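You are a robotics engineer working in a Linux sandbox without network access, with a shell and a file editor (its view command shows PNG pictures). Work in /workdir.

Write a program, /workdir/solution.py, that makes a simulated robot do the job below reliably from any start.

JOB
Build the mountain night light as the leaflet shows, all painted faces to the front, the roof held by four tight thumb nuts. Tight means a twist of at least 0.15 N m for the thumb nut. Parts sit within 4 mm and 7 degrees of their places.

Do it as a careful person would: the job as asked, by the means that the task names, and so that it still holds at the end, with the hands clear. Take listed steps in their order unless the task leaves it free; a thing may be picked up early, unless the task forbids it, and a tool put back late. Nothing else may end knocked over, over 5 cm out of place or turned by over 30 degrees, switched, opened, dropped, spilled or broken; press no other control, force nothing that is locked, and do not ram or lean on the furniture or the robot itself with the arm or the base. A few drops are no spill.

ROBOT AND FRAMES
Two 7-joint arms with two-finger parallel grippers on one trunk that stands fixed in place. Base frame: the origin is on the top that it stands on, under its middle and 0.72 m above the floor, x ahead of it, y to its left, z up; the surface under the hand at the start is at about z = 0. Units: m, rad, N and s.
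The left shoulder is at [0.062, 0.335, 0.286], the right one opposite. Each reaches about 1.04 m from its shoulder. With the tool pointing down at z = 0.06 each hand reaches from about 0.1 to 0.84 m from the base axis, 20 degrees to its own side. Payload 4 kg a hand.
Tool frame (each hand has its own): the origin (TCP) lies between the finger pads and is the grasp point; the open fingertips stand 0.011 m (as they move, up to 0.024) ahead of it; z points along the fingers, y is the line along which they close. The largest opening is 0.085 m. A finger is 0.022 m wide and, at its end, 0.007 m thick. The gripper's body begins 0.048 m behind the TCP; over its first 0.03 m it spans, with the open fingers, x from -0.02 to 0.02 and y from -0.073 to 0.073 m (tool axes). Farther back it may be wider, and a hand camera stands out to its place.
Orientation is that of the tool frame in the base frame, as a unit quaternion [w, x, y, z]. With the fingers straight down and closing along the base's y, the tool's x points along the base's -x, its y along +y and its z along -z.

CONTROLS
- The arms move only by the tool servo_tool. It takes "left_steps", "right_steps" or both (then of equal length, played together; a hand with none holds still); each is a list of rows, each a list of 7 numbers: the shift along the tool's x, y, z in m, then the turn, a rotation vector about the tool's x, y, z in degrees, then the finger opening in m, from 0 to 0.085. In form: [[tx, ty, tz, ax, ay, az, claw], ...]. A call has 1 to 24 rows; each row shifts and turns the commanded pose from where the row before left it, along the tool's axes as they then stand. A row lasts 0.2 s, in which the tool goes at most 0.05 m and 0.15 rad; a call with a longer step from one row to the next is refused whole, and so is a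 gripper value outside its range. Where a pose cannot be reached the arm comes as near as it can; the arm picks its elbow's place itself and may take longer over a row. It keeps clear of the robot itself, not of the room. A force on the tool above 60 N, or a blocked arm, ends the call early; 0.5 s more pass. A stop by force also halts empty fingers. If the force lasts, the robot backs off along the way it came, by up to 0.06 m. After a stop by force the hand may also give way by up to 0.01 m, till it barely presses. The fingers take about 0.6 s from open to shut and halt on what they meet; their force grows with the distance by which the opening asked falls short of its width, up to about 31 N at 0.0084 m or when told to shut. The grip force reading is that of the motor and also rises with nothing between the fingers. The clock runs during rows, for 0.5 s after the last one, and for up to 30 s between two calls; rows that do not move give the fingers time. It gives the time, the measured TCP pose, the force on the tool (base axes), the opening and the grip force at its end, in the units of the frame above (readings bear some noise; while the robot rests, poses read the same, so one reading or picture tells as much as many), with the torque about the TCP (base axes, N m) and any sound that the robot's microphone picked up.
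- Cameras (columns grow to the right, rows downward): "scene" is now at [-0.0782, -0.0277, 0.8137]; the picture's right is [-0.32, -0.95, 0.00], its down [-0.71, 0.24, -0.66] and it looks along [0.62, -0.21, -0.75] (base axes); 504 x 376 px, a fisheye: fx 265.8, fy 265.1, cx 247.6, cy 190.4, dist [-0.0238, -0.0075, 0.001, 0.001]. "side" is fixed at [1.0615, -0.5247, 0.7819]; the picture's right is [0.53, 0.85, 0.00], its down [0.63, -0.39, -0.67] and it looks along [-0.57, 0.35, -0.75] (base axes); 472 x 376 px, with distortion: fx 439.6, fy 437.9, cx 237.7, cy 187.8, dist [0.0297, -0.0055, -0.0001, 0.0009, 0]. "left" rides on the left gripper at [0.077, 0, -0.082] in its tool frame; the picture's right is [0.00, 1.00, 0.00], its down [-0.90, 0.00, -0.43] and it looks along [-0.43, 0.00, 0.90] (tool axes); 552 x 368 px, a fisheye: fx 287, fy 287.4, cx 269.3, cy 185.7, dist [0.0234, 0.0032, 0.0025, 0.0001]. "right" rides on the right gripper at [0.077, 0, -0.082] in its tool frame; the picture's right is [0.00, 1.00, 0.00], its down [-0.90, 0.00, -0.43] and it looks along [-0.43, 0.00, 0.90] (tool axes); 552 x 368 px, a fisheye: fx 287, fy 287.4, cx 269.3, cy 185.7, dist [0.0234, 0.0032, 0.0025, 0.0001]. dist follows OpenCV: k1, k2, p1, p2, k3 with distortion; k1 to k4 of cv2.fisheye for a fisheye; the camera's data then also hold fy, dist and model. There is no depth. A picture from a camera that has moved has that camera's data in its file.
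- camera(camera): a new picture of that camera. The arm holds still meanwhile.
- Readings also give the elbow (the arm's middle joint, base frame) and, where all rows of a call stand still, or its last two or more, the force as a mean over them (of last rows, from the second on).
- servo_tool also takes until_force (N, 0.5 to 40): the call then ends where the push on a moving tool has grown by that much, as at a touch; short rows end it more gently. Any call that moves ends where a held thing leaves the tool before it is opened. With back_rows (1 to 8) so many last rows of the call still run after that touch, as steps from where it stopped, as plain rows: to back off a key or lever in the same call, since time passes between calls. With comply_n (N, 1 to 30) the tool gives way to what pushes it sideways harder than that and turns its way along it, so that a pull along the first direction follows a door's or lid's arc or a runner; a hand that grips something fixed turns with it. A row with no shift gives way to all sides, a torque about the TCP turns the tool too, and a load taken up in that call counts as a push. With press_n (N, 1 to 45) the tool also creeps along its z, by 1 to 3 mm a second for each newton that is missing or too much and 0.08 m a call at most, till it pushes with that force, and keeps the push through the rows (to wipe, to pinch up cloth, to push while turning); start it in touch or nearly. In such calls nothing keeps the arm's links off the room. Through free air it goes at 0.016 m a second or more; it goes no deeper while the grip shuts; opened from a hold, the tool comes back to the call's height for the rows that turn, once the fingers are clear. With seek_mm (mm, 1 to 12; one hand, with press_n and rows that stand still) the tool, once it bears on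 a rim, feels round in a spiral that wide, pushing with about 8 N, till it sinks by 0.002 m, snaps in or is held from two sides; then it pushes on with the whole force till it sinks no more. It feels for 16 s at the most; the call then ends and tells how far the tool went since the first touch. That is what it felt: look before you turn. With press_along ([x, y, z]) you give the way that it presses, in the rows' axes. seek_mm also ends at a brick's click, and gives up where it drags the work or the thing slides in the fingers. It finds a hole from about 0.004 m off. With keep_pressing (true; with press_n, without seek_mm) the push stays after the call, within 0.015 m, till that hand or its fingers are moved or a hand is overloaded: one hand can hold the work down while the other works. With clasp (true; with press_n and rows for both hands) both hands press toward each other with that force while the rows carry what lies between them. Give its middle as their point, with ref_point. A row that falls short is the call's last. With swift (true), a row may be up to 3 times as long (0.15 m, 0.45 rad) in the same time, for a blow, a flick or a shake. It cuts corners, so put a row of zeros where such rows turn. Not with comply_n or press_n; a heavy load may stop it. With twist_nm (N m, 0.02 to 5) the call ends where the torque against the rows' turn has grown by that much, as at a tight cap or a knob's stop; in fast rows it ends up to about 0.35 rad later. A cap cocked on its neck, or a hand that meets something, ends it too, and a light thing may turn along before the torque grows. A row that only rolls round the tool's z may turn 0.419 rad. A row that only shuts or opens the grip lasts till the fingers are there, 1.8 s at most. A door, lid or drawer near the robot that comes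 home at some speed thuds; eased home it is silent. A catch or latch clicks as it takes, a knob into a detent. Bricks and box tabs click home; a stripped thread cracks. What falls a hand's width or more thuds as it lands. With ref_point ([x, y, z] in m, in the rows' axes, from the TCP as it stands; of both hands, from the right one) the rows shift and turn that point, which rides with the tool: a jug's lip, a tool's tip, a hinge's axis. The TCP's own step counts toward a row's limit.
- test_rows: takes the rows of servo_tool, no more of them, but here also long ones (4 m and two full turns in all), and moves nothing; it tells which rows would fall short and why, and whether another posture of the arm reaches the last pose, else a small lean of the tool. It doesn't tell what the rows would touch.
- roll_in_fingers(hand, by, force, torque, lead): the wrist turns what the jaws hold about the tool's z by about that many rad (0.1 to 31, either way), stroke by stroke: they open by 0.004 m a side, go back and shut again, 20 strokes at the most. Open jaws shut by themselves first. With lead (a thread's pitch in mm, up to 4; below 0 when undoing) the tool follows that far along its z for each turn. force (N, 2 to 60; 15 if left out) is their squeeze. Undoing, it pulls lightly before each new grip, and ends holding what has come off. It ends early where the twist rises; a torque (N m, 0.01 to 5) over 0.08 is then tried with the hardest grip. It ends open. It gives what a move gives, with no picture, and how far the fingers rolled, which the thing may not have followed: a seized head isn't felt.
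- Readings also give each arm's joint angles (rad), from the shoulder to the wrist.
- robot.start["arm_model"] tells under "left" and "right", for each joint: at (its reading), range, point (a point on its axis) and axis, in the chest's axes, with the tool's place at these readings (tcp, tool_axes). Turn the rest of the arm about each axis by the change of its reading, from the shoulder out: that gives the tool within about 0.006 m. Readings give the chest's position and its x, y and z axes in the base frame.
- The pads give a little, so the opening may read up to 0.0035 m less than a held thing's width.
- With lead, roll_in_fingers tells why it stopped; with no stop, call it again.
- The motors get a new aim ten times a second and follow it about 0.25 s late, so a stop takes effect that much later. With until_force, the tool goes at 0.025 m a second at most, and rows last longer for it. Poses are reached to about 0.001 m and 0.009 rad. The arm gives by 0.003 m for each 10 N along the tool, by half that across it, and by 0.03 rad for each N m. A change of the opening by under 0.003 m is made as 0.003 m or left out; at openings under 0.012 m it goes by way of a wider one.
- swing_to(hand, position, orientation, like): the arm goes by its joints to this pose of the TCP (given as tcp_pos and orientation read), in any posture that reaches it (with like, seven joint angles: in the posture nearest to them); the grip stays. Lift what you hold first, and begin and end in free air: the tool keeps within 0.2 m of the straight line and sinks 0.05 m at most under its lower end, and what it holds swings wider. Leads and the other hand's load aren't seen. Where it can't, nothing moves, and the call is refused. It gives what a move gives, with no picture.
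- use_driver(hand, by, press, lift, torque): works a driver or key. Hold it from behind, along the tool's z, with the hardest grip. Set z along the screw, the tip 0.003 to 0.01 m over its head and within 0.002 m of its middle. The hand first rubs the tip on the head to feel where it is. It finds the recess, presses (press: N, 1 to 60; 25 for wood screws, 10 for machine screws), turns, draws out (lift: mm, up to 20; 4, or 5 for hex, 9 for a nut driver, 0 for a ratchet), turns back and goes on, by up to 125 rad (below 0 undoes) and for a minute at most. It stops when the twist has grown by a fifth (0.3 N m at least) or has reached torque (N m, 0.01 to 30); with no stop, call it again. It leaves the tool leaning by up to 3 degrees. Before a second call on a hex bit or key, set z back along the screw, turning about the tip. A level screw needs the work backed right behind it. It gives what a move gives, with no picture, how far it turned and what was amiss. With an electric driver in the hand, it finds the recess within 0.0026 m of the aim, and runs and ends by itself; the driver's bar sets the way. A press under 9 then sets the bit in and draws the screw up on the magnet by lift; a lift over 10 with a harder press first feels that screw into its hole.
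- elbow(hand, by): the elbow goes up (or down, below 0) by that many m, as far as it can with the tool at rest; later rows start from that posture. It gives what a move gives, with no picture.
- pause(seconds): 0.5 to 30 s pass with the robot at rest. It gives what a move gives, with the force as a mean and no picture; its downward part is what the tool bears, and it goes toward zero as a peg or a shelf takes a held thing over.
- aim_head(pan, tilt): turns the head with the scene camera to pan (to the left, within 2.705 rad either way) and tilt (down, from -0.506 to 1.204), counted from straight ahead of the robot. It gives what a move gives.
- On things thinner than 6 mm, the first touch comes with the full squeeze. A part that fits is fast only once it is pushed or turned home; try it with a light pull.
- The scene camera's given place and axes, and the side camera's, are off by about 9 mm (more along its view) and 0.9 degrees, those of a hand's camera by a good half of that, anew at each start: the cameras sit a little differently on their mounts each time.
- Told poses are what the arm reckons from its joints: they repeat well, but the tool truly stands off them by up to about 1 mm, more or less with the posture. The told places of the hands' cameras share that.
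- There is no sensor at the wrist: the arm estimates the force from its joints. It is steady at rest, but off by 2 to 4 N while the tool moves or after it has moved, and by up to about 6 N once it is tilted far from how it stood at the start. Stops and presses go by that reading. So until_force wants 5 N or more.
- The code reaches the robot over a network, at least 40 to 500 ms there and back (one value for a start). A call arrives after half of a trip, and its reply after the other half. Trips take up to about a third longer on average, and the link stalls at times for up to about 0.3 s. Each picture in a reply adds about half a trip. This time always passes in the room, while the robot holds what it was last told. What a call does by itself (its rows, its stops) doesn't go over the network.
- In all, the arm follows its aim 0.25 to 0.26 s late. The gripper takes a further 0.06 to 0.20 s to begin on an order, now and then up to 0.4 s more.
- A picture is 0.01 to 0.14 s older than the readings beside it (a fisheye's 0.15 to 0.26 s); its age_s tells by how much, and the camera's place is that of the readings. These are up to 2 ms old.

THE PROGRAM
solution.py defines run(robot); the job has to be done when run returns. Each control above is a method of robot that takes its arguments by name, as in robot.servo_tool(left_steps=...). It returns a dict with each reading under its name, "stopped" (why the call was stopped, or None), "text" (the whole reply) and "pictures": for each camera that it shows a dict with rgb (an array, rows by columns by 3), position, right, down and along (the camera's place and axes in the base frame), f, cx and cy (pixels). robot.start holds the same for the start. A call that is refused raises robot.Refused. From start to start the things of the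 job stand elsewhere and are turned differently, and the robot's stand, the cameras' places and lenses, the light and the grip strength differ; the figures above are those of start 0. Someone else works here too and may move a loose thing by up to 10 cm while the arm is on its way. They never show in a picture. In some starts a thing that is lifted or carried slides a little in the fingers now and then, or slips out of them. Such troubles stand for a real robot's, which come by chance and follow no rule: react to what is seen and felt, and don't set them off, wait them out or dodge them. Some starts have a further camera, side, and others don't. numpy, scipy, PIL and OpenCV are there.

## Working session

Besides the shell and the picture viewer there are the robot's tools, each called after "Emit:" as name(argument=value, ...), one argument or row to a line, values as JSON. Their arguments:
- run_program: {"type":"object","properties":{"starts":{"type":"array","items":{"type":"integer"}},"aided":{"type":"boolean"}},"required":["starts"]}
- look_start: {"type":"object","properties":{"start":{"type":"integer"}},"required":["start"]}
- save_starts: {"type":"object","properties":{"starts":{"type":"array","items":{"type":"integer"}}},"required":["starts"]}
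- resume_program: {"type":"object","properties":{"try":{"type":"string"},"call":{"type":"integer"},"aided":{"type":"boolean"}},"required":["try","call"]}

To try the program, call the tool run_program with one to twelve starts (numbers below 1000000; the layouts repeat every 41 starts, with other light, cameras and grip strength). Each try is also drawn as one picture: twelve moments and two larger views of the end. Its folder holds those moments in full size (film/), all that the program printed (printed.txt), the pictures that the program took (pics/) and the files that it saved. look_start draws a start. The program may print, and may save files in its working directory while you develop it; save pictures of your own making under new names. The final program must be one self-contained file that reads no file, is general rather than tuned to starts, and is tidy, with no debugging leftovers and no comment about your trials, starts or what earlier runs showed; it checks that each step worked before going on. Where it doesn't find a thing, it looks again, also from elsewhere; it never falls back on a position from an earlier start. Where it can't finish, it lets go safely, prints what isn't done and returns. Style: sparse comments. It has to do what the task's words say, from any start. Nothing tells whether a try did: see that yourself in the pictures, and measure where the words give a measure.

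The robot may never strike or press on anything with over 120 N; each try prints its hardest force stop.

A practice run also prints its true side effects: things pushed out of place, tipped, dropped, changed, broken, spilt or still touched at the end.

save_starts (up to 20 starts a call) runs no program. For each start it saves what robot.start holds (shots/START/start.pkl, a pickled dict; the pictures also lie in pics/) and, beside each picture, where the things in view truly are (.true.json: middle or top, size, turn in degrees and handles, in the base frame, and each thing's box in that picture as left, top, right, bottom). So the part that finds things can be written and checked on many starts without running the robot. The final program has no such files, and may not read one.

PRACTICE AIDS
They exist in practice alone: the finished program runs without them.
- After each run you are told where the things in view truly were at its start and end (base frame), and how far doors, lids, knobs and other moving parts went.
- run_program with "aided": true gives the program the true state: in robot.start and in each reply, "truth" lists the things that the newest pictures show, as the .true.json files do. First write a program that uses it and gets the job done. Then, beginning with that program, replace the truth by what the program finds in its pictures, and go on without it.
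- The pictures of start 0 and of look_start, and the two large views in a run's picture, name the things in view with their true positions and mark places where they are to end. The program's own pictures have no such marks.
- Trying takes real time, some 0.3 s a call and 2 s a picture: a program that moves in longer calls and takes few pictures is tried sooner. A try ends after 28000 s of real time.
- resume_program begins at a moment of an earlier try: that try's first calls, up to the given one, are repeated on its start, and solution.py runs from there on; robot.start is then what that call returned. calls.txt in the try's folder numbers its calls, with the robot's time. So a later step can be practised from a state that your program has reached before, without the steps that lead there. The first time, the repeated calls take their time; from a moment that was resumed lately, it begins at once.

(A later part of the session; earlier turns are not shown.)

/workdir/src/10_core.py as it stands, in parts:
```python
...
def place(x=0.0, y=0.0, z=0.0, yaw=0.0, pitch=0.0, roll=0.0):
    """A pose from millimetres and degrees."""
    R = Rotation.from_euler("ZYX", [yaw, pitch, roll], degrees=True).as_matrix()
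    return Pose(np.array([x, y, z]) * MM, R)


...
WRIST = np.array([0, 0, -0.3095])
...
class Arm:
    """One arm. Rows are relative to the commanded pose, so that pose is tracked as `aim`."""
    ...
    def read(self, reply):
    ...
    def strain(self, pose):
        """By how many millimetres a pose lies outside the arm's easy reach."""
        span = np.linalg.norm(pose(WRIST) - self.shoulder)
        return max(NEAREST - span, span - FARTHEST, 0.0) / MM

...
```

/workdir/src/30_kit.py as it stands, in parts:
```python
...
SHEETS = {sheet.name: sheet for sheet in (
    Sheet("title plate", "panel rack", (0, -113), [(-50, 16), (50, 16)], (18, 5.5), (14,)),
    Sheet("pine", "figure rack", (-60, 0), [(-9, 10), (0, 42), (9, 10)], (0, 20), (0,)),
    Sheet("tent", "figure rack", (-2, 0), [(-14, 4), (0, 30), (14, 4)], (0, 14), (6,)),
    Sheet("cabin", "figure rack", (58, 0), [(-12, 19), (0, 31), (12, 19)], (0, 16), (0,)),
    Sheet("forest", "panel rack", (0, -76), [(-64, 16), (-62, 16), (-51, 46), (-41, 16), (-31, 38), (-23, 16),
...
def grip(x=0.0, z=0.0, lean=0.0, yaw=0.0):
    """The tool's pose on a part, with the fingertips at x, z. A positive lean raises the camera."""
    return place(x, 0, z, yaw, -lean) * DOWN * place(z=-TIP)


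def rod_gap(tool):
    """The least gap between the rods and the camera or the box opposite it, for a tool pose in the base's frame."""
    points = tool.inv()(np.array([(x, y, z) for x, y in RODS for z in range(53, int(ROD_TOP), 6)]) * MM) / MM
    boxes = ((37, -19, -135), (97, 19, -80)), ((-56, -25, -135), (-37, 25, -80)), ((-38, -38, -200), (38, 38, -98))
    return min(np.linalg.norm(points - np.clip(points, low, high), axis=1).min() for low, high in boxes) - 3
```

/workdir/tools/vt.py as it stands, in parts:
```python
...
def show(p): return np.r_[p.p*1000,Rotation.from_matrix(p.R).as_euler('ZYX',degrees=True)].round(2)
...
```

```bash
cd /workdir && grep -n "^15[0-9] \|^16[0-2] " -A1 runs/007_start2/trace.txt | cut -c1-420 | head -50; grep -h "before\|entry\|home" runs/007_start7/printed.txt runs/007_start27/printed.txt | cut -c1-140 | head -90
```

```text
179:150 211.1 servo_tool {'left_steps': 4} [0.4438, -0.0539, 0.2022] [-0.6, -1.3, -1.9] [0.36, -0.04, -0.03] 0.0119 0.1 [0.424, 0.74, -0.698, 1.286, 0.469, 1.279, -1.836] None ["left joints allow a turn about the tool's z of: [5.411, -2.269]"]
180:151 213.3 servo_tool {'left_steps': 7} [0.2724, -0.2409, 0.2103] [-0.6, -1.2, -0.4] [0.24, 0.0, -0.11] 0.0119 0.1 [0.958, 0.878, -0.653, 0.953, 0.49, 1.438, -2.194] None ["left joints allow a turn about the tool's z of: [5.585, -1.047]"]
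181:152 214.4 pause {'seconds': 0.5} [0.2728, -0.2405, 0.2103] [-0.4, -1.3, 0.1] [0.22, 0.07, -0.02] 0.0119 0.1 [0.955, 0.876, -0.653, 0.956, 0.489, 1.435, -2.192] None []
182:153 214.4 camera {'camera': 'left'} None None None None None None None 
183-    truth [('night light base', [0.448, -0.028, 0.079], 41.0, 0), ('title plate', [0.487, -0.074, 0.036], 41.0, 0), ('tent figure', [0.473, -0.058, 0.043], 41.0, 0), ('pine figure', [0.441, -0.085, 0.049], 40.0, 0), ('cabin figure', [0.504, -0.031, 0.044], 41.0, 0), ('forest panel', [0.459, -0.042, 0.051], 41.0, 0), ('hill panel', [0.296, -0.22, 0.042], 41.0, 0), ('mountain panel', [0.272, -0.192, 0.054], 41.0, 0
184:154 215.6 servo_tool {'left_steps': 3} [0.3073, -0.2096, 0.1164] [-0.9, -1.8, 0.5] [0.5, -0.17, -0.05] 0.0151 0.0 [0.845, 0.93, -0.635, 1.187, 0.536, 1.182, -2.19] None ["left joints allow a turn about the tool's z of: [5.585, -1.745]"]
185:155 216.4 servo_tool {'left_steps': 1} [0.3078, -0.2097, 0.1169] [-0.6, -2.4, 0.6] [0.56, -0.07, -0.07] 0.0151 0.1 [0.845, 0.929, -0.635, 1.187, 0.538, 1.182, -2.192] None ["left joints allow a turn about the tool's z of: [5.585, -1.745]"]
186:156 218.7 servo_tool {'left_steps': 9, 'until_force': 8} [0.3076, -0.2098, 0.0741] [-0.8, -2.5, 0.0] [0.51, 0.0, 0.03] 0.0151 0.1 [0.862, 0.979, -0.597, 1.22, 0.553, 1.101, -2.218] None ["left joints allow a turn about the tool's z of: [5.585, -1.745]"]
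187:157 220.1 servo_tool {'left_steps': 3} [0.3077, -0.2098, 0.0743] [-0.5, -2.7, 0.5] [0.55, 0.1, 0.04] 0.004 17.2 [0.86, 0.979, -0.597, 1.222, 0.553, 1.101, -2.217] None ["left joints allow a turn about the tool's z of: [5.585, -1.745]"]
188:158 221.2 servo_tool {'left_steps': 3} [0.308, -0.2097, 0.0969] [-2.2, -1.0, -2.7] [0.23, -0.25, 0.04] 0.004 16.8 [0.86, 0.949, -0.602, 1.199, 0.534, 1.147, -2.201] None ["left joints allow a turn about the tool's z of: [5.585, -1.745]"]
189:159 223.4 servo_tool {'left_steps': 11} [0.3983, -0.0925, 0.2316] [-0.5, -1.5, 0.0] [0.35, -0.08, 0.01] 0.0 16.7 [0.541, 0.703, -0.689, 1.241, 0.436, 1.34, -1.916] stopped in row 9 (left hand): the held thing left the tool; the commanded pose is now the measured one ["left joints allow a turn about the tool's z of: [5.411, -2.094]", 'heard: thud', 'stopped in row 9 (left hand): the held thing left the tool; the c
[51 100s]   before [-0.22  0.15 14.51]
[52 102s]   entry False [ 0.04 -0.02  7.11] [-0.16  0.16 -0.32] [-0.6 -0.7  1.2]
[53 106s]   home True [0.12 0.05 0.21] [-0.15  0.06 -0.27] [-0.9  0.   1. ]
[74 136s]   before [-0.85 -0.33 14.32]
[75 138s]   entry False [0.11 0.07 7.02] [ 0.02 -0.05  0.11] [ 0.5 -0.2  0.9]
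[76 142s]   home True [ 0.1  -0.07  0.42] [ 0.02 -0.05  0.11] [0.1 0.2 0.3]
[97 170s]   before [-0.28  0.25 14.36]
[98 172s]   entry False [-0.33 -0.32  6.76] [0.11 0.26 0.12] [-0.4  0.1  1. ]
[99 175s]   home True [-0.35 -0.46  0.06] [0.11 0.26 0.12] [ 0.1 -0.3  1. ]
[120 204s]   before [ 0.01  0.3  14.45]
[121 206s]   entry False [-0.47 -0.22  7.25] [ 0.07 -0.05  0.25] [-0.3  0.4  1.4]
[122 209s]   home True [-0.25 -0.17 -0.05] [ 0.07 -0.05  0.25] [-1.4  1.7  0.8]
[143 241s]   before [-0.    0.73 13.69]
[144 243s]   entry False [ 0.21 -0.    7.19] [-0.11  0.16 -0.05] [-0.7  0.3  0. ]
[145 246s]   home True [0.36 0.13 0.39] [-0.11  0.01 -0.1 ] [-0.8  0.8  1.4]
[166 275s]   before [-0.28 -0.04 14.04]
[167 278s]   entry False [ 0.15 -0.08  6.94] [-0.26 -0.1   0.05] [-0.2  0.4  0.6]
[168 281s]   home True [ 0.07 -0.15  0.24] [-0.26 -0.1   0.05] [-1.1 -0.3  0.5]
[189 311s]   before [-0.75  0.51 13.95]
[190 313s]   entry True [-0.26 -0.25 11.75] [-0.07 -0.25 -0.16] [-0.3 -0.7  0.3]
[192 333s]   home False [ 0.03 -0.36 -1.05] [-0.22 -0.21  0.2 ] [-6.8 -1.  13.1]
[215 368s]   entry False [ 0.81 -0.06  0.56] [-0.25  0.18  0.04] [-0.4 -0.1  3.4]
[243 406s]   before [ 0.45  0.97 14.07]
[244 408s]   entry False [-0.16 -0.17  7.27] [-0.02 -0.1   0.1 ] [-0.1  0.2 -0.3]
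[245 411s]   home True [-0.54 -0.35  0.87] [-0.02 -0.1   0.1 ] [0.  0.3 1.1]
[266 442s]   before [ 0.01  0.08 13.03]
[267 444s]   entry False [-0.59 -0.29  7.53] [ 0.16 -0.09  0.11] [ 0.1 -0.5  0.5]
[268 447s]   home True [-0.66 -0.21  0.73] [ 0.16 -0.09  0.11] [ 0.  -0.4  1.5]
[289 478s]   before [-0.69  0.02 13.82]
[290 480s]   entry False [-0.27 -0.02  7.22] [ 0.02  0.14 -0.07] [-0.7  0.7  1.3]
[291 483s]   home True [ 0.26 -0.36  0.72] [ 0.02  0.14 -0.07] [-1.   0.8  2.4]
[309 510s]   before [ -0.48   0.18 117.14]
[310 513s]   entry False [ -0.07  -0.   110.84] [ 0.17  0.05 -0.1 ] [-0.7 -0.3  1. ]
[328 540s]   before [  0.68   0.51 118.1 ]
[329 542s]   entry False [ -0.59  -0.13 110.8 ] [ 0.2  -0.05  0.1 ] [-1.2  0.4  0.7]
[347 570s]   before [ -0.16   0.35 118.28]
[348 572s]   entry False [ -0.43   0.51 111.18] [ 0.02  0.1  -0.15] [-0.4 -0.1  0.5]
[50 90s]   before [ 0.59  0.08 13.17]
[51 92s]   entry False [0.17 0.24 7.57] [-0.07 -0.    0.07] [ 2.6 -1.1  2.8]
[52 94s]   home False [ 0.01 -0.32  0.07] [-0.    0.06  0.16] [0.5 0.3 7.4]
[73 124s]   before [ 0.4  -0.4  14.34]
[74 127s]   entry False [-0.    0.18  7.04] [ 0.12 -0.08 -0.32] [ 1.2 -0.3  2.4]
[75 130s]   home True [-0.    0.18  0.14] [ 0.12 -0.08 -0.32] [ 0.9 -0.8  2.7]
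[96 156s]   before [ 0.16 -0.02 13.58]
[97 159s]   entry False [-0.83 -0.12  8.38] [-0.18 -0.15  0.06] [ 0.1 -0.4  1.6]
[98 162s]   home True [-0.84 -0.26 -0.72] [-0.28 -0.05  0.02] [0.1 0.3 2.5]
[119 187s]   before [ 1.03  0.02 14.62]
[120 190s]   entry False [ 0.11 -0.15  6.42] [-0.08  0.11  0.16] [0.2 0.2 0.9]
[121 193s]   home True [ 0.04 -0.08 -0.38] [-0.08  0.11  0.16] [ 0.9 -0.4  2.4]
[142 221s]   before [ 0.88  0.23 14.19]
[143 224s]   entry True [ 0.38  0.04 11.19] [ 0.04  0.16 -0.15] [ 1.2 -1.8  1.8]
[145 243s]   home True [ 0.21 -0.08 -0.71] [ 0.4  -0.15 -0.01] [ 1.4 -0.2  0.6]
[166 272s]   before [-0.35 -0.22 13.75]
[167 274s]   entry False [0.22 0.05 7.55] [ 0.21 -0.41  0.18] [-0.6 -1.2  1.9]
[168 277s]   home True [ 0.28 -0.3   0.15] [ 0.1  -0.2   0.09] [ 0.1 -1.6  1.6]
[189 304s]   before [ 0.68  0.04 14.15]
[190 306s]   entry True [ 0.96  0.03 12.55] [-0.18 -0.    0.04] [1.1 1.2 3.8]
[192 325s]   home True [-1.06  0.37 10.45] [-0.8   0.03 -0.47] [2.6 0.3 2.2]
[215 355s]   entry True [ 0.8  -0.1   8.86] [-0.26  0.05 -0.11] [1.6 0.7 2.2]
[243 389s]   before [ 0.43  0.14 13.7 ]
[244 391s]   entry False [-0.2   0.22  7.2 ] [ 0.09 -0.04 -0.11] [2.  2.7 1.2]
[245 394s]   home True [-0.34  0.22  0.3 ] [ 0.09 -0.09 -0.21] [-0.5  0.8  1.4]
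[266 422s]   before [ 0.35 -0.65 14.19]
[267 424s]   entry False [-0.13  0.42  7.69] [-0.08  0.04 -0.11] [ 0.6 -1.6  1.1]
[268 427s]   home True [0.16 0.41 0.89] [-0.08 -0.11 -0.04] [ 2.2 -0.1  3.8]
[289 456s]   before [-0.08 -0.59 14.94]
[290 458s]   entry False [ 0.27 -0.38  6.94] [-0.2   0.14 -0.21] [0.6 0.  1.9]
[291 461s]   home True [-0.14  0.05  0.94] [-0.2   0.14 -0.21] [ 0.8 -0.3  2.6]
[309 488s]   before [ -0.3    0.38 118.29]
[310 490s]   entry False [ -0.23   0.45 110.99] [0.25 0.33 0.17] [1.6 0.2 1.4]
[328 516s]   before [ -0.02   0.03 118.9 ]
[329 518s]   entry False [ -0.09   0.24 110.4 ] [-0.14  0.17  0.04] [ 0.6 -0.5  3.1]
[347 544s]   before [ -0.31  -0.45 118.05]
[348 547s]   entry False [ -0.37   0.19 111.15] [-0.19  0.02 -0.06] [1.6 0.  1.5]
```

View /workdir/runs/007_start7/film/11_585s.png

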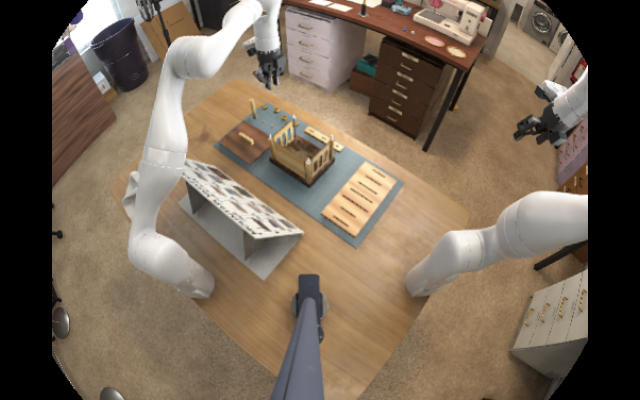

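```bash
cd /workdir && cat > tools/jumps.py <<'EOF'
import sys,ast,re,numpy as np
for d in sys.argv[1:]:
    last={}; call=None; print('==',d)
    for l in open(d+'/trace.txt'):
        if l.startswith('    truth'):
            T=ast.literal_eval(l[10:]); cnt={}
            for n,c,y,t in T: cnt[n]=cnt.get(n,0)+1
            for n,c,y,t in T:
                if cnt[n]>1 or 'pillar' in n or 'screen' in n: continue
                c=np.array(c)
                if n in last and np.linalg.norm(c-last[n][0])>0.0025 and c[2]<0.09 and abs(c[2]-last[n][0][2])<0.003: print(call,n,last[n],c,y,t)
                last[n]=(c,y,t,call)
        else: call=l.split()[0]
EOF
python3 tools/jumps.py runs/006_start0 runs/006_start3 runs/007_start{2,7,14,27,39} | cut -c1-170 | head -70; grep -h "truth" runs/007_start7/trace.txt | tail -1 | cut -c1-1500; python3 - <<'EOF'
import json
print(json.dumps(json.load(open('/workdir/shots/0/pics/000_scene.true.json')))[:1500])
EOF
```

```text
== runs/006_start0
== runs/006_start3
== runs/007_start2
== runs/007_start7
214 light bar (array([0.439, 0.066, 0.057]), 50.0, 16, '211') [0.459 0.05  0.055] 51.0 16
== runs/007_start14
== runs/007_start27
149 night light base (array([0.489, 0.009, 0.079]), 48.0, 0, '140') [0.485 0.009 0.079] 46.0 0
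149 title plate (array([ 0.534, -0.031,  0.036]), 47.0, 0, '140') [ 0.529 -0.032  0.036] 46.0 0
149 tent figure (array([ 0.518, -0.017,  0.043]), 48.0, 0, '140') [ 0.514 -0.018  0.043] 46.0 0
149 pine figure (array([ 0.489, -0.048,  0.049]), 47.0, 0, '140') [ 0.485 -0.049  0.049] 46.0 0
149 cabin figure (array([0.545, 0.013, 0.044]), 48.0, 0, '140') [0.542 0.011 0.044] 46.0 0
220 mountain panel (array([0.464, 0.024, 0.076]), 46.0, 8, '217') [0.47  0.019 0.075] 47.0 8
== runs/007_start39
55 night light base (array([ 0.536, -0.191,  0.079]), -2.0, 0, '46') [ 0.531 -0.196  0.079] -4.0 0
    truth [('night light base', [0.492, 0.023, 0.079], 51.0, 0), ('title plate', [0.539, -0.015, 0.036], 51.0, 0), ('tent figure', [0.522, -0.002, 0.043], 51.0, 0), ('pine figure', [0.496, -0.034, 0.049], 51.0, 0), ('cabin figure', [0.548, 0.029, 0.044], 51.0, 0), ('forest panel', [0.506, 0.011, 0.051], 51.0, 0), ('hill panel', [0.491, 0.024, 0.056], 51.0, 0), ('mountain panel', [0.475, 0.036, 0.068], 51.0, 0), ('sky panel', [0.446, 0.06, 0.077], 51.0, 0), ('side screen', [0.443, -0.037, 0.077], -39.0, 0), ('side screen', [0.541, 0.084, 0.077], -39.0, 0), ('light bar', [0.461, 0.049, 0.035], 51.0, 0), ('night light roof', [0.586, 0.23, 0.034], 51.0, 0), ('corner pillar', [0.398, -0.001, 0.084], 53.0, 0), ('corner pillar', [0.496, 0.12, 0.084], 52.0, 0), ('corner pillar', [0.488, -0.075, 0.084], 79.0, 0)]
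{"time_s": 0.0, "things": [{"name": "night light base", "centre": [0.512, -0.171, 0.079], "size": [0.18, 0.14, 0.142], "yaw": 3.0, "tilt": 0, "foot_top_z": [0.008, 0.15], "box": [205, 167, 257, 236]}, {"name": "title plate", "centre": [0.277, -0.301, 0.022], "size": [0.1, 0.004, 0.028], "yaw": 3.0, "tilt": 0, "foot_top_z": [0.009, 0.036], "box": [280, 238, 296, 266]}, {"name": "tent figure", "centre": [0.517, -0.297, 0.029], "size": [0.028, 0.004, 0.041], "yaw": 3.0, "tilt": 0, "foot_top_z": [0.009, 0.05]}, {"name": "pine figure", "centre": [0.459, -0.3, 0.035], "size": [0.018, 0.004, 0.054], "yaw": 3.0, "tilt": 0, "foot_top_z": [0.009, 0.062]}, {"name": "cabin figure", "centre": [0.577, -0.295, 0.03], "size": [0.024, 0.004, 0.042], "yaw": 3.0, "tilt": 0, "foot_top_z": [0.009, 0.051]}, {"name": "forest panel", "centre": [0.276, -0.264, 0.037], "size": [0.128, 0.004, 0.057], "yaw": 3.0, "tilt": 0, "foot_top_z": [0.009, 0.066], "box": [268, 239, 288, 273]}, {"name": "hill panel", "centre": [0.274, -0.227, 0.042], "size": [0.128, 0.004, 0.068], "yaw": 3.0, "tilt": 0, "foot_top_z": [0.009, 0.076], "box": [259, 240, 276, 277]}, {"name": "mountain panel", "centre": [0.272, -0.19, 0.054], "size": [0.128, 0.004, 0.092], "yaw": 3.0, "tilt": 0, "foot_top_z": [0.009, 0.1], "box": [249, 243, 266, 282]}, {"name": "sky panel", "centre": [0.271, -0.153, 0.063], "size": [0.128, 0.004, 0.11], "yaw": 3.0, "tilt": 0, "foot_top_z": [0.009, 0.118], "box": [238, 236, 256, 285]}, {"name": "side scr
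```

```bash
cd /workdir && cat > tools/jumps.py <<'EOF'
import sys,ast,re,json,glob,numpy as np
for d in sys.argv[1:]:
    call=None; print('==',d); known={}
    for f in glob.glob(d+'/pics/000_*.true.json')+glob.glob('shots/'+d.split('start')[1]+'/pics/*.true.json'):
        for t in json.load(open(f))['things']: known.setdefault(t['name'],[]).append(np.array(t['centre']))
    for l in open(d+'/trace.txt'):
        if l.startswith('    truth'):
            for n,c,y,t in ast.literal_eval(l[10:]):
                c=np.array(c); old=known.setdefault(n,[])
                if old and min(np.linalg.norm(c-o) for o in old)>0.0025 and abs(c[2]-old[0][2])<0.003: print(call,n,old[-1],c,y,t); old.append(c)
                elif not old: old.append(c)
        else: call=l.split()[0]
EOF
python3 tools/jumps.py runs/006_start0 runs/006_start3 runs/007_start{2,7,14,27,39} | cut -c1-170 | head -70; head -30 runs/007_start14/printed.txt | cut -c1-200
```

```text
== runs/006_start0
== runs/006_start3
== runs/007_start2
== runs/007_start7
== runs/007_start14
== runs/007_start27
149 night light base [0.489 0.009 0.079] [0.485 0.009 0.079] 46.0 0
== runs/007_start39
55 night light base [ 0.536 -0.191  0.079] [ 0.531 -0.196  0.079] -4.0 0
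[0 0s] == prepare
[23 39s] calibrated right 5 0.1 [ 5.19 -1.74  5.86  0.3  -0.56 -0.04] [ 478.2  -210.37   34.08   -1.76    0.      0.  ]
[32 51s] == title plate
[32 51s]   search panel rack 0.54 [-239.72   -9.29  -14.08    0.13    0.      0.  ] 0.84 270
[32 51s]   search panel rack 0.48 [-239.76   16.52  -14.08    0.11    0.      0.  ] 0.62 284
[32 51s]   search panel rack 0.4 [-239.63  -38.    -14.08    0.13    0.      0.  ] 0.59 239
[32 51s]   chose left [ 12.12   0.    29.08   0.   -14.   180.  ] 3.0 rod gap 8.14
[52 84s] calibrated left 5 0.11 [-1.99 -4.87  0.78  0.32  0.18  0.22] [ 477.27 -210.3    34.1    -1.19    0.      0.  ]
[55 88s]   refit panel rack [-0.97 -0.67 -0.02  0.47  0.    0.  ] 0.99 118 [0.09 0.07 0.34 0.   0.   0.04]
[59 94s]   gripped [-0.16 -0.16  0.24] [-0.09  0.16 -0.27  0.01  0.13  0.14] 3.8 36.9 [-0.3  0.5 -1.1]
[63 99s]   refit base [ 0.27  0.11 -0.31 -0.01  0.    0.  ] 0.98 648 [0.04 0.04 0.14 0.   0.   0.03]
[66 102s]   refit base [-0.45 -0.19 -0.12  0.01  0.    0.  ] 0.98 502 [0.03 0.04 0.07 0.   0.   0.03]
[68 104s]   before [ 0.11 -0.28 13.32]
[69 106s]   entry False [-0.59 -0.29  7.32] [ 0.46 -0.25  0.32] [-2.6  1.4 -0.6]
[70 109s]   home True [0.6  0.03 2.62] [ 0.32 -0.11  0.11] [-0.9  1.  -0.7]
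[74 112s]   refit base [ 0.09 -0.08  0.07  0.01  0.    0.  ] 0.98 478 [0.03 0.04 0.07 0.   0.   0.03]
[75 114s] == pine
[75 114s]   search figure rack 0.64 [   1.52 -126.7   -13.74   -0.42    0.      0.  ] 0.59 296
[75 114s]   search figure rack 0.48 [ -12.84 -126.63  -13.74   -0.54    0.      0.  ] 0.39 300
[75 114s]   search figure rack 0.47 [ -34.39 -126.51  -13.74   -0.33    0.      0.  ] 0.37 300
Traceback (most recent call last):
  File "solution.py", line 875, in run
    dump_state(b,name); log('==',name); step()
                                        ~~~~^^
  File "solution.py", line 803, in <lambda>
    yield name, lambda: self.set_sheet(name)
                        ~~~~~~~~~~~~~~^^^^^^
  File "solution.py", line 690, in set_sheet
    hold = self.choose(grips, [self.spot(rack) * sheet.stall], slot)
                               ~~~~~~~~~^^^^^^
```

```bash
cd /workdir && grep -v truth runs/007_start19/trace.txt | sed -n 52,66p | cut -c1-700; grep -v truth -h runs/00[67]*/trace.txt | grep -o "\[[\"'].*" | sed 's/[-0-9.]\+/N/g' | sort | uniq -c | sort -rn | cut -c1-420 | head -30
```

```text
52 106.6 camera {'camera': 'left'} None None None None None None None 
53 110.7 servo_tool {'left_steps': 8} [0.1791, -0.2533, 0.2098] [0.4, -0.7, -2.8] [0.2, 0.34, 0.02] 0.0852 0.0 [1.381, 0.761, 0.03, 1.037, -0.021, 1.347, -1.384] None ["left joints allow a turn about the tool's z of: [1.92, -1.92]"]
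54 112.0 pause {'seconds': 0.5} [0.1797, -0.253, 0.2097] [0.1, -0.3, -3.2] [0.14, 0.32, 0.01] 0.0852 0.0 [1.379, 0.761, 0.028, 1.038, -0.021, 1.347, -1.384] None []
55 112.0 camera {'camera': 'left'} None None None None None None None 
56 114.5 servo_tool {'left_steps': 4} [0.2245, -0.2956, 0.0751] [-0.7, -1.7, -1.8] [0.14, 0.12, -0.02] 0.0136 0.1 [1.491, 0.995, 0.152, 1.04, 0.129, 1.086, -1.497] None ["left joints allow a turn about the tool's z of: [2.094, -1.92]"]
57 115.6 servo_tool {'left_steps': 1} [0.2245, -0.2956, 0.0752] [-0.5, -1.8, -1.4] [0.16, 0.12, -0.03] 0.0136 0.1 [1.491, 0.993, 0.152, 1.042, 0.129, 1.084, -1.497] None ["left joints allow a turn about the tool's z of: [2.094, -1.92]"]
58 117.1 servo_tool {'left_steps': 6, 'until_force': 8} [0.2245, -0.2956, 0.0657] [0.5, -1.9, -1.5] [0.16, 0.21, 0.13] 0.0136 0.1 [1.491, 1.005, 0.152, 1.049, 0.129, 1.065, -1.501] None ['left hand out of reach, approached as far as the arm can: row 3 (row 3: the arm would meet the other arm; short by 0.003 m and 0.0 rad)', "left joints allow a turn about the tool's z of: [0.0, -1.92]"]
59 118.8 servo_tool {'left_steps': 3} [0.2245, -0.2956, 0.0657] [0.5, -1.9, -1.5] [0.16, 0.22, 0.13] 0.0 35.3 [1.491, 1.005, 0.152, 1.049, 0.129, 1.065, -1.501] None ["left joints allow a turn about the tool's z of: [0.0, -1.92]"]
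60 120.3 servo_tool {'left_steps': 3} [0.2247, -0.2954, 0.0879] [2.0, -0.6, -3.8] [0.13, 0.34, -0.06] 0.0 35.6 [1.491, 0.977, 0.152, 1.031, 0.129, 1.107, -1.492] None ["left joints allow a turn about the tool's z of: [1.92, -1.92]"]
61 121.7 servo_tool {'left_steps': 11} [0.2242, -0.2953, 0.1479] [-1.7, -0.5, -1.5] [0.08, -0.12, -0.02] 0.0 35.2 [1.487, 0.915, 0.15, 0.962, 0.127, 1.236, -1.466] None ['left hand out of reach, approached as far as the arm can: row 2 (row 2: the arm would meet the other arm; short by 0.007 m and 0.0 rad)', "left joints allow a turn about the tool's z of: [1.745, -0.524]"]
62 123.0 pause {'seconds': 0.5} [0.224, -0.2952, 0.1481] [-1.8, -0.5, -1.4] [0.08, -0.12, -0.01] 0.0 35.4 [1.489, 0.916, 0.152, 0.962, 0.127, 1.239, -1.466] None []
63 123.0 camera {'camera': 'left'} None None None None None None None 
64 127.2 servo_tool {'left_steps': 13} [0.4515, -0.2379, 0.1133] [-16.2, -7.8, 9.5] [0.75, -0.42, 0.2] 0.0 35.5 [1.114, 0.993, 0.131, 0.909, 0.12, 1.122, -1.115] None ["left joints allow a turn about the tool's z of: [4.538, -2.269]"]
65 128.7 pause {'seconds': 0.5} [0.4514, -0.2379, 0.113] [-16.9, -7.9, 9.8] [0.74, -0.44, 0.2] 0.0 35.1 [1.115, 0.993, 0.133, 0.913, 0.122, 1.119, -1.117] None []
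66 128.7 camera {'camera': 'left'} None None None None None None None 
    626 ["left joints allow a turn about the tool's z of: [N, N]"]
    158 ["right joints allow a turn about the tool's z of: [N, N]"]
     76 ["right joints allow a turn about the tool's z of: [N, N]", 'stops so far: N, the hardest at N N']
     33 ['stops so far: N, the hardest at N N']
     31 ["left joints allow a turn about the tool's z of: [N, N]", "stopped in row N (left hand): the force on the tool changed by as much as was asked; the commanded pose now lies on the row's line, as far along as the tool got"]
     22 ["left joints allow a turn about the tool's z of: [N, N]", 'stops so far: N, the hardest at N N']
     11 ["right joints allow a turn about the tool's z of: [N, N]", 'stops so far: N, the hardest at N N', "stopped in row N (right hand): the force on the tool changed by as much as was asked; the commanded pose now lies on the row's line, as far along as the tool got"]
     11 ["right joints allow a turn about the tool's z of: [N, N]", "stopped in row N (right hand): the force on the tool changed by as much as was asked; the commanded pose now lies on the row's line, as far along as the tool got"]
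      5 ["right joints allow a turn about the tool's z of: [N, N]", 'the right tool went since the first touch: [N, N, N]', 'stops so far: N, the hardest at N N']
      3 ["right joints allow a turn about the tool's z of: [N, N]", 'stops so far: N, the hardest at N N', 'stopped in row N (right hand): the force on the tool passed its limit at N N (the readings are from after the stop); the commanded pose is now the measured one']
      3 ["left joints allow a turn about the tool's z of: [N, N]", 'the left tool went since the first touch: [N, N, N]']
      2 ['left hand out of reach, approached as far as the arm can: row N (row N: the arm would meet the other arm; short by N m and N rad)', "left joints allow a turn about the tool's z of: [N, N]"]
      2 ["right joints allow a turn about the tool's z of: [N, N]", 'the right tool went since the first touch: [N, N, N]', 'stopped in row N (right hand): it sank and bears again, or is held from two sides; the commanded pose is now the measured one']
      1 ["right joints allow a turn about the tool's z of: [N, N]", 'the right tool went since the first touch: [N, N, N]']
      1 ["left joints allow a turn about the tool's z of: [N, N]", 'the left tool went since the first touch: [N, N, N]', 'stops so far: N, the hardest at N N', 'stopped in row N (left hand): it sank and bears again, or is held from two sides; the commanded pose is now the measured one']
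      1 ["left joints allow a turn about the tool's z of: [N, N]", 'stops so far: N, the hardest at N N', 'stopped in row N (left hand): the force on the tool passed its limit at N N (the readings are from after the stop); the commanded pose is now the measured one']
      1 ["left joints allow a turn about the tool's z of: [N, N]", 'stops so far: N, the hardest at N N', "stopped in row N (left hand): the force on the tool changed by as much as was asked; the commanded pose now lies on the row's line, as far along as the tool got"]
      1 ["left joints allow a turn about the tool's z of: [N, N]", 'heard: thud', 'stopped in row N (left hand): the held thing left the tool; the commanded pose is now the measured one']
```

```bash
cd /workdir && cat > tools/reach.py <<'EOF'
exec(open('tools/vt.py').read())
import json,os
class FakeRobot: pass
def arms(n):
    r=FakeRobot(); r.start=pickle.load(open(f'shots/{n}/start.pkl','rb')); return Arm(r,'right'),Arm(r,'left')
def base_of(n):
    for f in glob.glob(f'shots/{n}/pics/*.true.json'):
        for t in json.load(open(f))['things']:
            if t['name']=='night light base': return place(t['centre'][0]*1000,t['centre'][1]*1000,34,t['yaw'])
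STARTS=sorted(int(d) for d in os.listdir('shots') if os.path.exists(f'shots/{d}/start.pkl'))
EOF
cat > /tmp/r.py <<'EOF'
exec(open('tools/reach.py').read())
slot=SHEETS['title plate'].slot
opts=[(x,l,y) for x in range(-38,39,4) for l in range(0,32,2) for y in (0,180) if rod_gap(slot*grip(x,5.5,l,y))>=4.5]
for y in (0,180):
  for l in range(0,32,2): print(y,l,[x for x,ll,yy in opts if ll==l and yy==y])
for n in STARTS:
    B=base_of(n)
    if B is None: print(n,'nobase'); continue
    R,L=arms(n); a=R if B.yaw<20 else L
    src=B*place(-240,-6.7-113,-14)
    def span(p): return np.linalg.norm(p(WRIST)-a.shoulder)*1000
    best=min(opts,key=lambda o:(round(a.strain(src*grip(o[0],5.5,o[1],o[2]))),abs(o[0])))
    g=grip(best[0],5.5,best[1],best[2])
    far=[span(B*place(x,y,z-34)*grip()) for x,y,z in ((294,-57,90),(302,-120,10.5),(247,-120,10.5),(220,57,30),(78,58,141),(78,-58,141))]
    print(n,show(B)[[0,1,3]],a.side,best,round(span(src*g)),'forest',round(span(B*place(-240,-82.7,-14)*grip(-21,6,20,180))),round(span(B*place(-240,-82.7,-14)*grip(21,6,20,180))),'far',np.round(far))
EOF
python3 /tmp/r.py
```

```text
0 0 []
0 2 []
0 4 []
0 6 [-38]
0 8 [-38, -34, 2, 6]
0 10 [-38, -34, 6, 10, 14, 18, 22]
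0 12 [-38, -34, 10, 14, 18, 22, 26, 30, 34]
0 14 [-38, 18, 22, 26, 30, 34, 38]
0 16 [-38, 22, 26, 30, 34, 38]
0 18 [-38, 26, 30, 34, 38]
0 20 [-38, 30, 34, 38]
0 22 [-38, 34, 38]
0 24 [-38]
0 26 [-38]
0 28 [-38]
0 30 [-38]
180 0 []
180 2 []
180 4 []
180 6 [38]
180 8 [-6, -2, 34, 38]
180 10 [-22, -18, -14, -10, -6, 34, 38]
180 12 [-34, -30, -26, -22, -18, -14, -10, 34, 38]
180 14 [-38, -34, -30, -26, -22, -18, 38]
180 16 [-38, -34, -30, -26, -22, 38]
180 18 [-38, -34, -30, -26, 38]
180 20 [-38, -34, -30, 38]
180 22 [-38, -34, 38]
180 24 [38]
180 26 [38]
180 28 [38]
180 30 [38]
0 [ 512. -171.    3.] right (-2, 8, 180) 271 forest 320 361 far [768. 761. 707. 709. 601. 573.]
1 [ 511. -171.    3.] right (-2, 8, 180) 271 forest 319 360 far [767. 761. 706. 709. 600. 572.]
2 [448. -28.  41.] left (-2, 8, 180) 668 forest 622 617 far [698. 745. 720. 554. 526. 632.]
3 [495.   5.  40.] left (-2, 8, 180) 661 forest 619 619 far [737. 782. 754. 593. 550. 653.]
4 [ 469. -137.    3.] right (-22, 16, 180) 260 forest 290 329 far [733. 723. 668. 682. 578. 542.]
5 [ 522. -201.   -2.] right (-2, 8, 180) 268 forest 318 358 far [765. 758. 703. 708. 600. 571.]
6 [488.   3.  46.] left (-2, 8, 180) 677 forest 631 626 far [707. 754. 729. 563. 535. 642.]
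7 [492.  23.  51.] left (-2, 8, 180) 677 forest 629 623 far [688. 735. 712. 544. 523. 630.]
8 [477.  42.  50.] left (-2, 8, 180) 651 forest 603 598 far [675. 722. 697. 531. 505. 611.]
9 [ 497. -136.    6.] right (-2, 8, 180) 274 forest 324 365 far [771. 764. 709. 714. 606. 577.]
10 [ 527. -160.    5.] right (-2, 8, 180) 291 forest 339 380 far [788. 782. 727. 727. 617. 592.]
11 [452. -11.  46.] left (-2, 8, 180) 669 forest 621 614 far [678. 726. 702. 534. 514. 621.]
12 [450. -12.  46.] left (-2, 8, 180) 669 forest 621 614 far [675. 723. 700. 531. 512. 619.]
13 [477.   3.  46.] left (-2, 8, 180) 671 forest 625 620 far [698. 745. 721. 554. 527. 634.]
14 [ 477. -210.   -1.] right (-30, 20, 180) 265 forest 278 318 far [726. 719. 664. 667. 561. 533.]
15 [ 472. -136.    5.] right (-22, 16, 180) 264 forest 293 333 far [738. 729. 675. 684. 579. 546.]
16 [ 479. -129.    5.] right (-10, 12, 180) 266 forest 304 344 far [748. 739. 684. 695. 590. 556.]
17 [443. -51.  39.] left (-2, 8, 180) 679 forest 633 628 far [706. 753. 729. 562. 535. 642.]
18 [ 469. -158.    0.] right (-30, 20, 180) 261 forest 280 319 far [723. 712. 658. 672. 570. 532.]
19 [ 449. -168.    2.] right (34, 12, 180) 266 forest 261 301 far [707. 698. 643. 652. 549. 516.]
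20 [ 533. -212.   -5.] right (-2, 8, 180) 274 forest 325 365 far [771. 763. 708. 716. 609. 577.]
21 [ 458. -160.    6.] right (-30, 20, 180) 261 forest 274 315 far [723. 716. 661. 664. 558. 530.]
22 [445.  13.  39.] left (-2, 8, 180) 625 forest 581 579 far [691. 735. 707. 546. 507. 609.]
23 [ 477. -200.    0.] right (-30, 20, 180) 265 forest 279 320 far [727. 720. 665. 668. 563. 534.]
25 [449. -32.  42.] left (-2, 8, 180) 675 forest 628 622 far [696. 744. 719. 552. 527. 634.]
26 [ 484. -206.   -1.] right (-26, 18, 180) 264 forest 283 324 far [731. 724. 670. 673. 567. 538.]
27 [489.   9.  48.] left (-2, 8, 180) 678 forest 631 626 far [699. 747. 723. 555. 531. 637.]
28 [ 485. -180.    2.] right (-22, 16, 180) 265 forest 291 332 far [739. 732. 677. 681. 574. 545.]
29 [446. -41.  39.] left (-2, 8, 180) 672 forest 626 622 far [706. 753. 728. 562. 533. 639.]
31 [444.  -3.  40.] left (-2, 8, 180) 641 forest 596 593 far [690. 736. 709. 546. 512. 616.]
32 [471.  -3.  43.] left (-2, 8, 180) 664 forest 619 615 far [704. 751. 725. 560. 529. 635.]
33 [459.  14.  40.] left (-2, 8, 180) 634 forest 590 588 far [699. 744. 716. 555. 515. 618.]
34 [463. -31.  43.] left (-2, 8, 180) 683 forest 636 631 far [703. 751. 727. 559. 535. 642.]
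35 [451. -36.  41.] left (-2, 8, 180) 676 forest 630 625 far [702. 749. 725. 558. 532. 638.]
36 [481.  -2.  39.] left (-2, 8, 180) 657 forest 614 614 far [729. 775. 746. 585. 544. 647.]
37 [448.  35.  44.] left (-2, 8, 180) 623 forest 577 573 far [670. 716. 689. 526. 492. 596.]
38 [459.   8.  46.] left (-2, 8, 180) 657 forest 609 603 far [677. 724. 700. 533. 509. 615.]
39 [ 536. -191.   -2.] right (-2, 8, 180) 284 forest 334 375 far [781. 773. 718. 725. 617. 586.]
```

```bash
cd /workdir && python3 - <<'EOF'
import pickle
s=pickle.load(open('shots/19/start.pkl','rb'))
m=s['arm_model']['right']
for k,v in m.items(): print(k,v)
EOF
cp -r src /workdir/view/src_v1; sed -n 1,200p runs/005_start0/printed.txt | grep -i "test\|short\|reach" | head -20;  grep -il "test_rows" runs/*/solution.py
```

```text
at [0.44646, 0.33144, 1.08577, 1.76976, -0.31154, 1.22732, -2.41833]
range [[-3.05433, 3.05433], [-2.19911, 2.19911], [-3.05433, 3.05433], [0.03491, 2.53073], [-3.05433, 3.05433], [-2.04204, 2.04204], [-3.05433, 3.05433]]
point [[0.06, -0.33, -0.1283], [0.0623, -0.3348, 0.0], [0.1268, -0.311, 0.199], [0.1921, -0.2765, 0.3961], [0.3428, -0.4015, 0.3243], [0.4177, -0.4674, 0.2887], [0.4181, -0.4672, 0.1213]]
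axis [[0.0, 0.0, 1.0], [-0.4317, 0.902, 0.0], [-0.2935, -0.1405, -0.9456], [0.5532, 0.7817, -0.2878], [-0.7062, 0.6234, 0.3356], [0.662, 0.7495, 0.0009], [-0.0015, 0.0001, 1.0]]
slides [False, False, False, False, False, False, False]
tcp [0.4183, -0.4673, -0.0208]
tool_axes [[-1.0, 0.0002, -0.0015], [0.0002, 1.0, -0.0001], [0.0015, -0.0001, -1.0]]
runs/004_start0/solution.py
```

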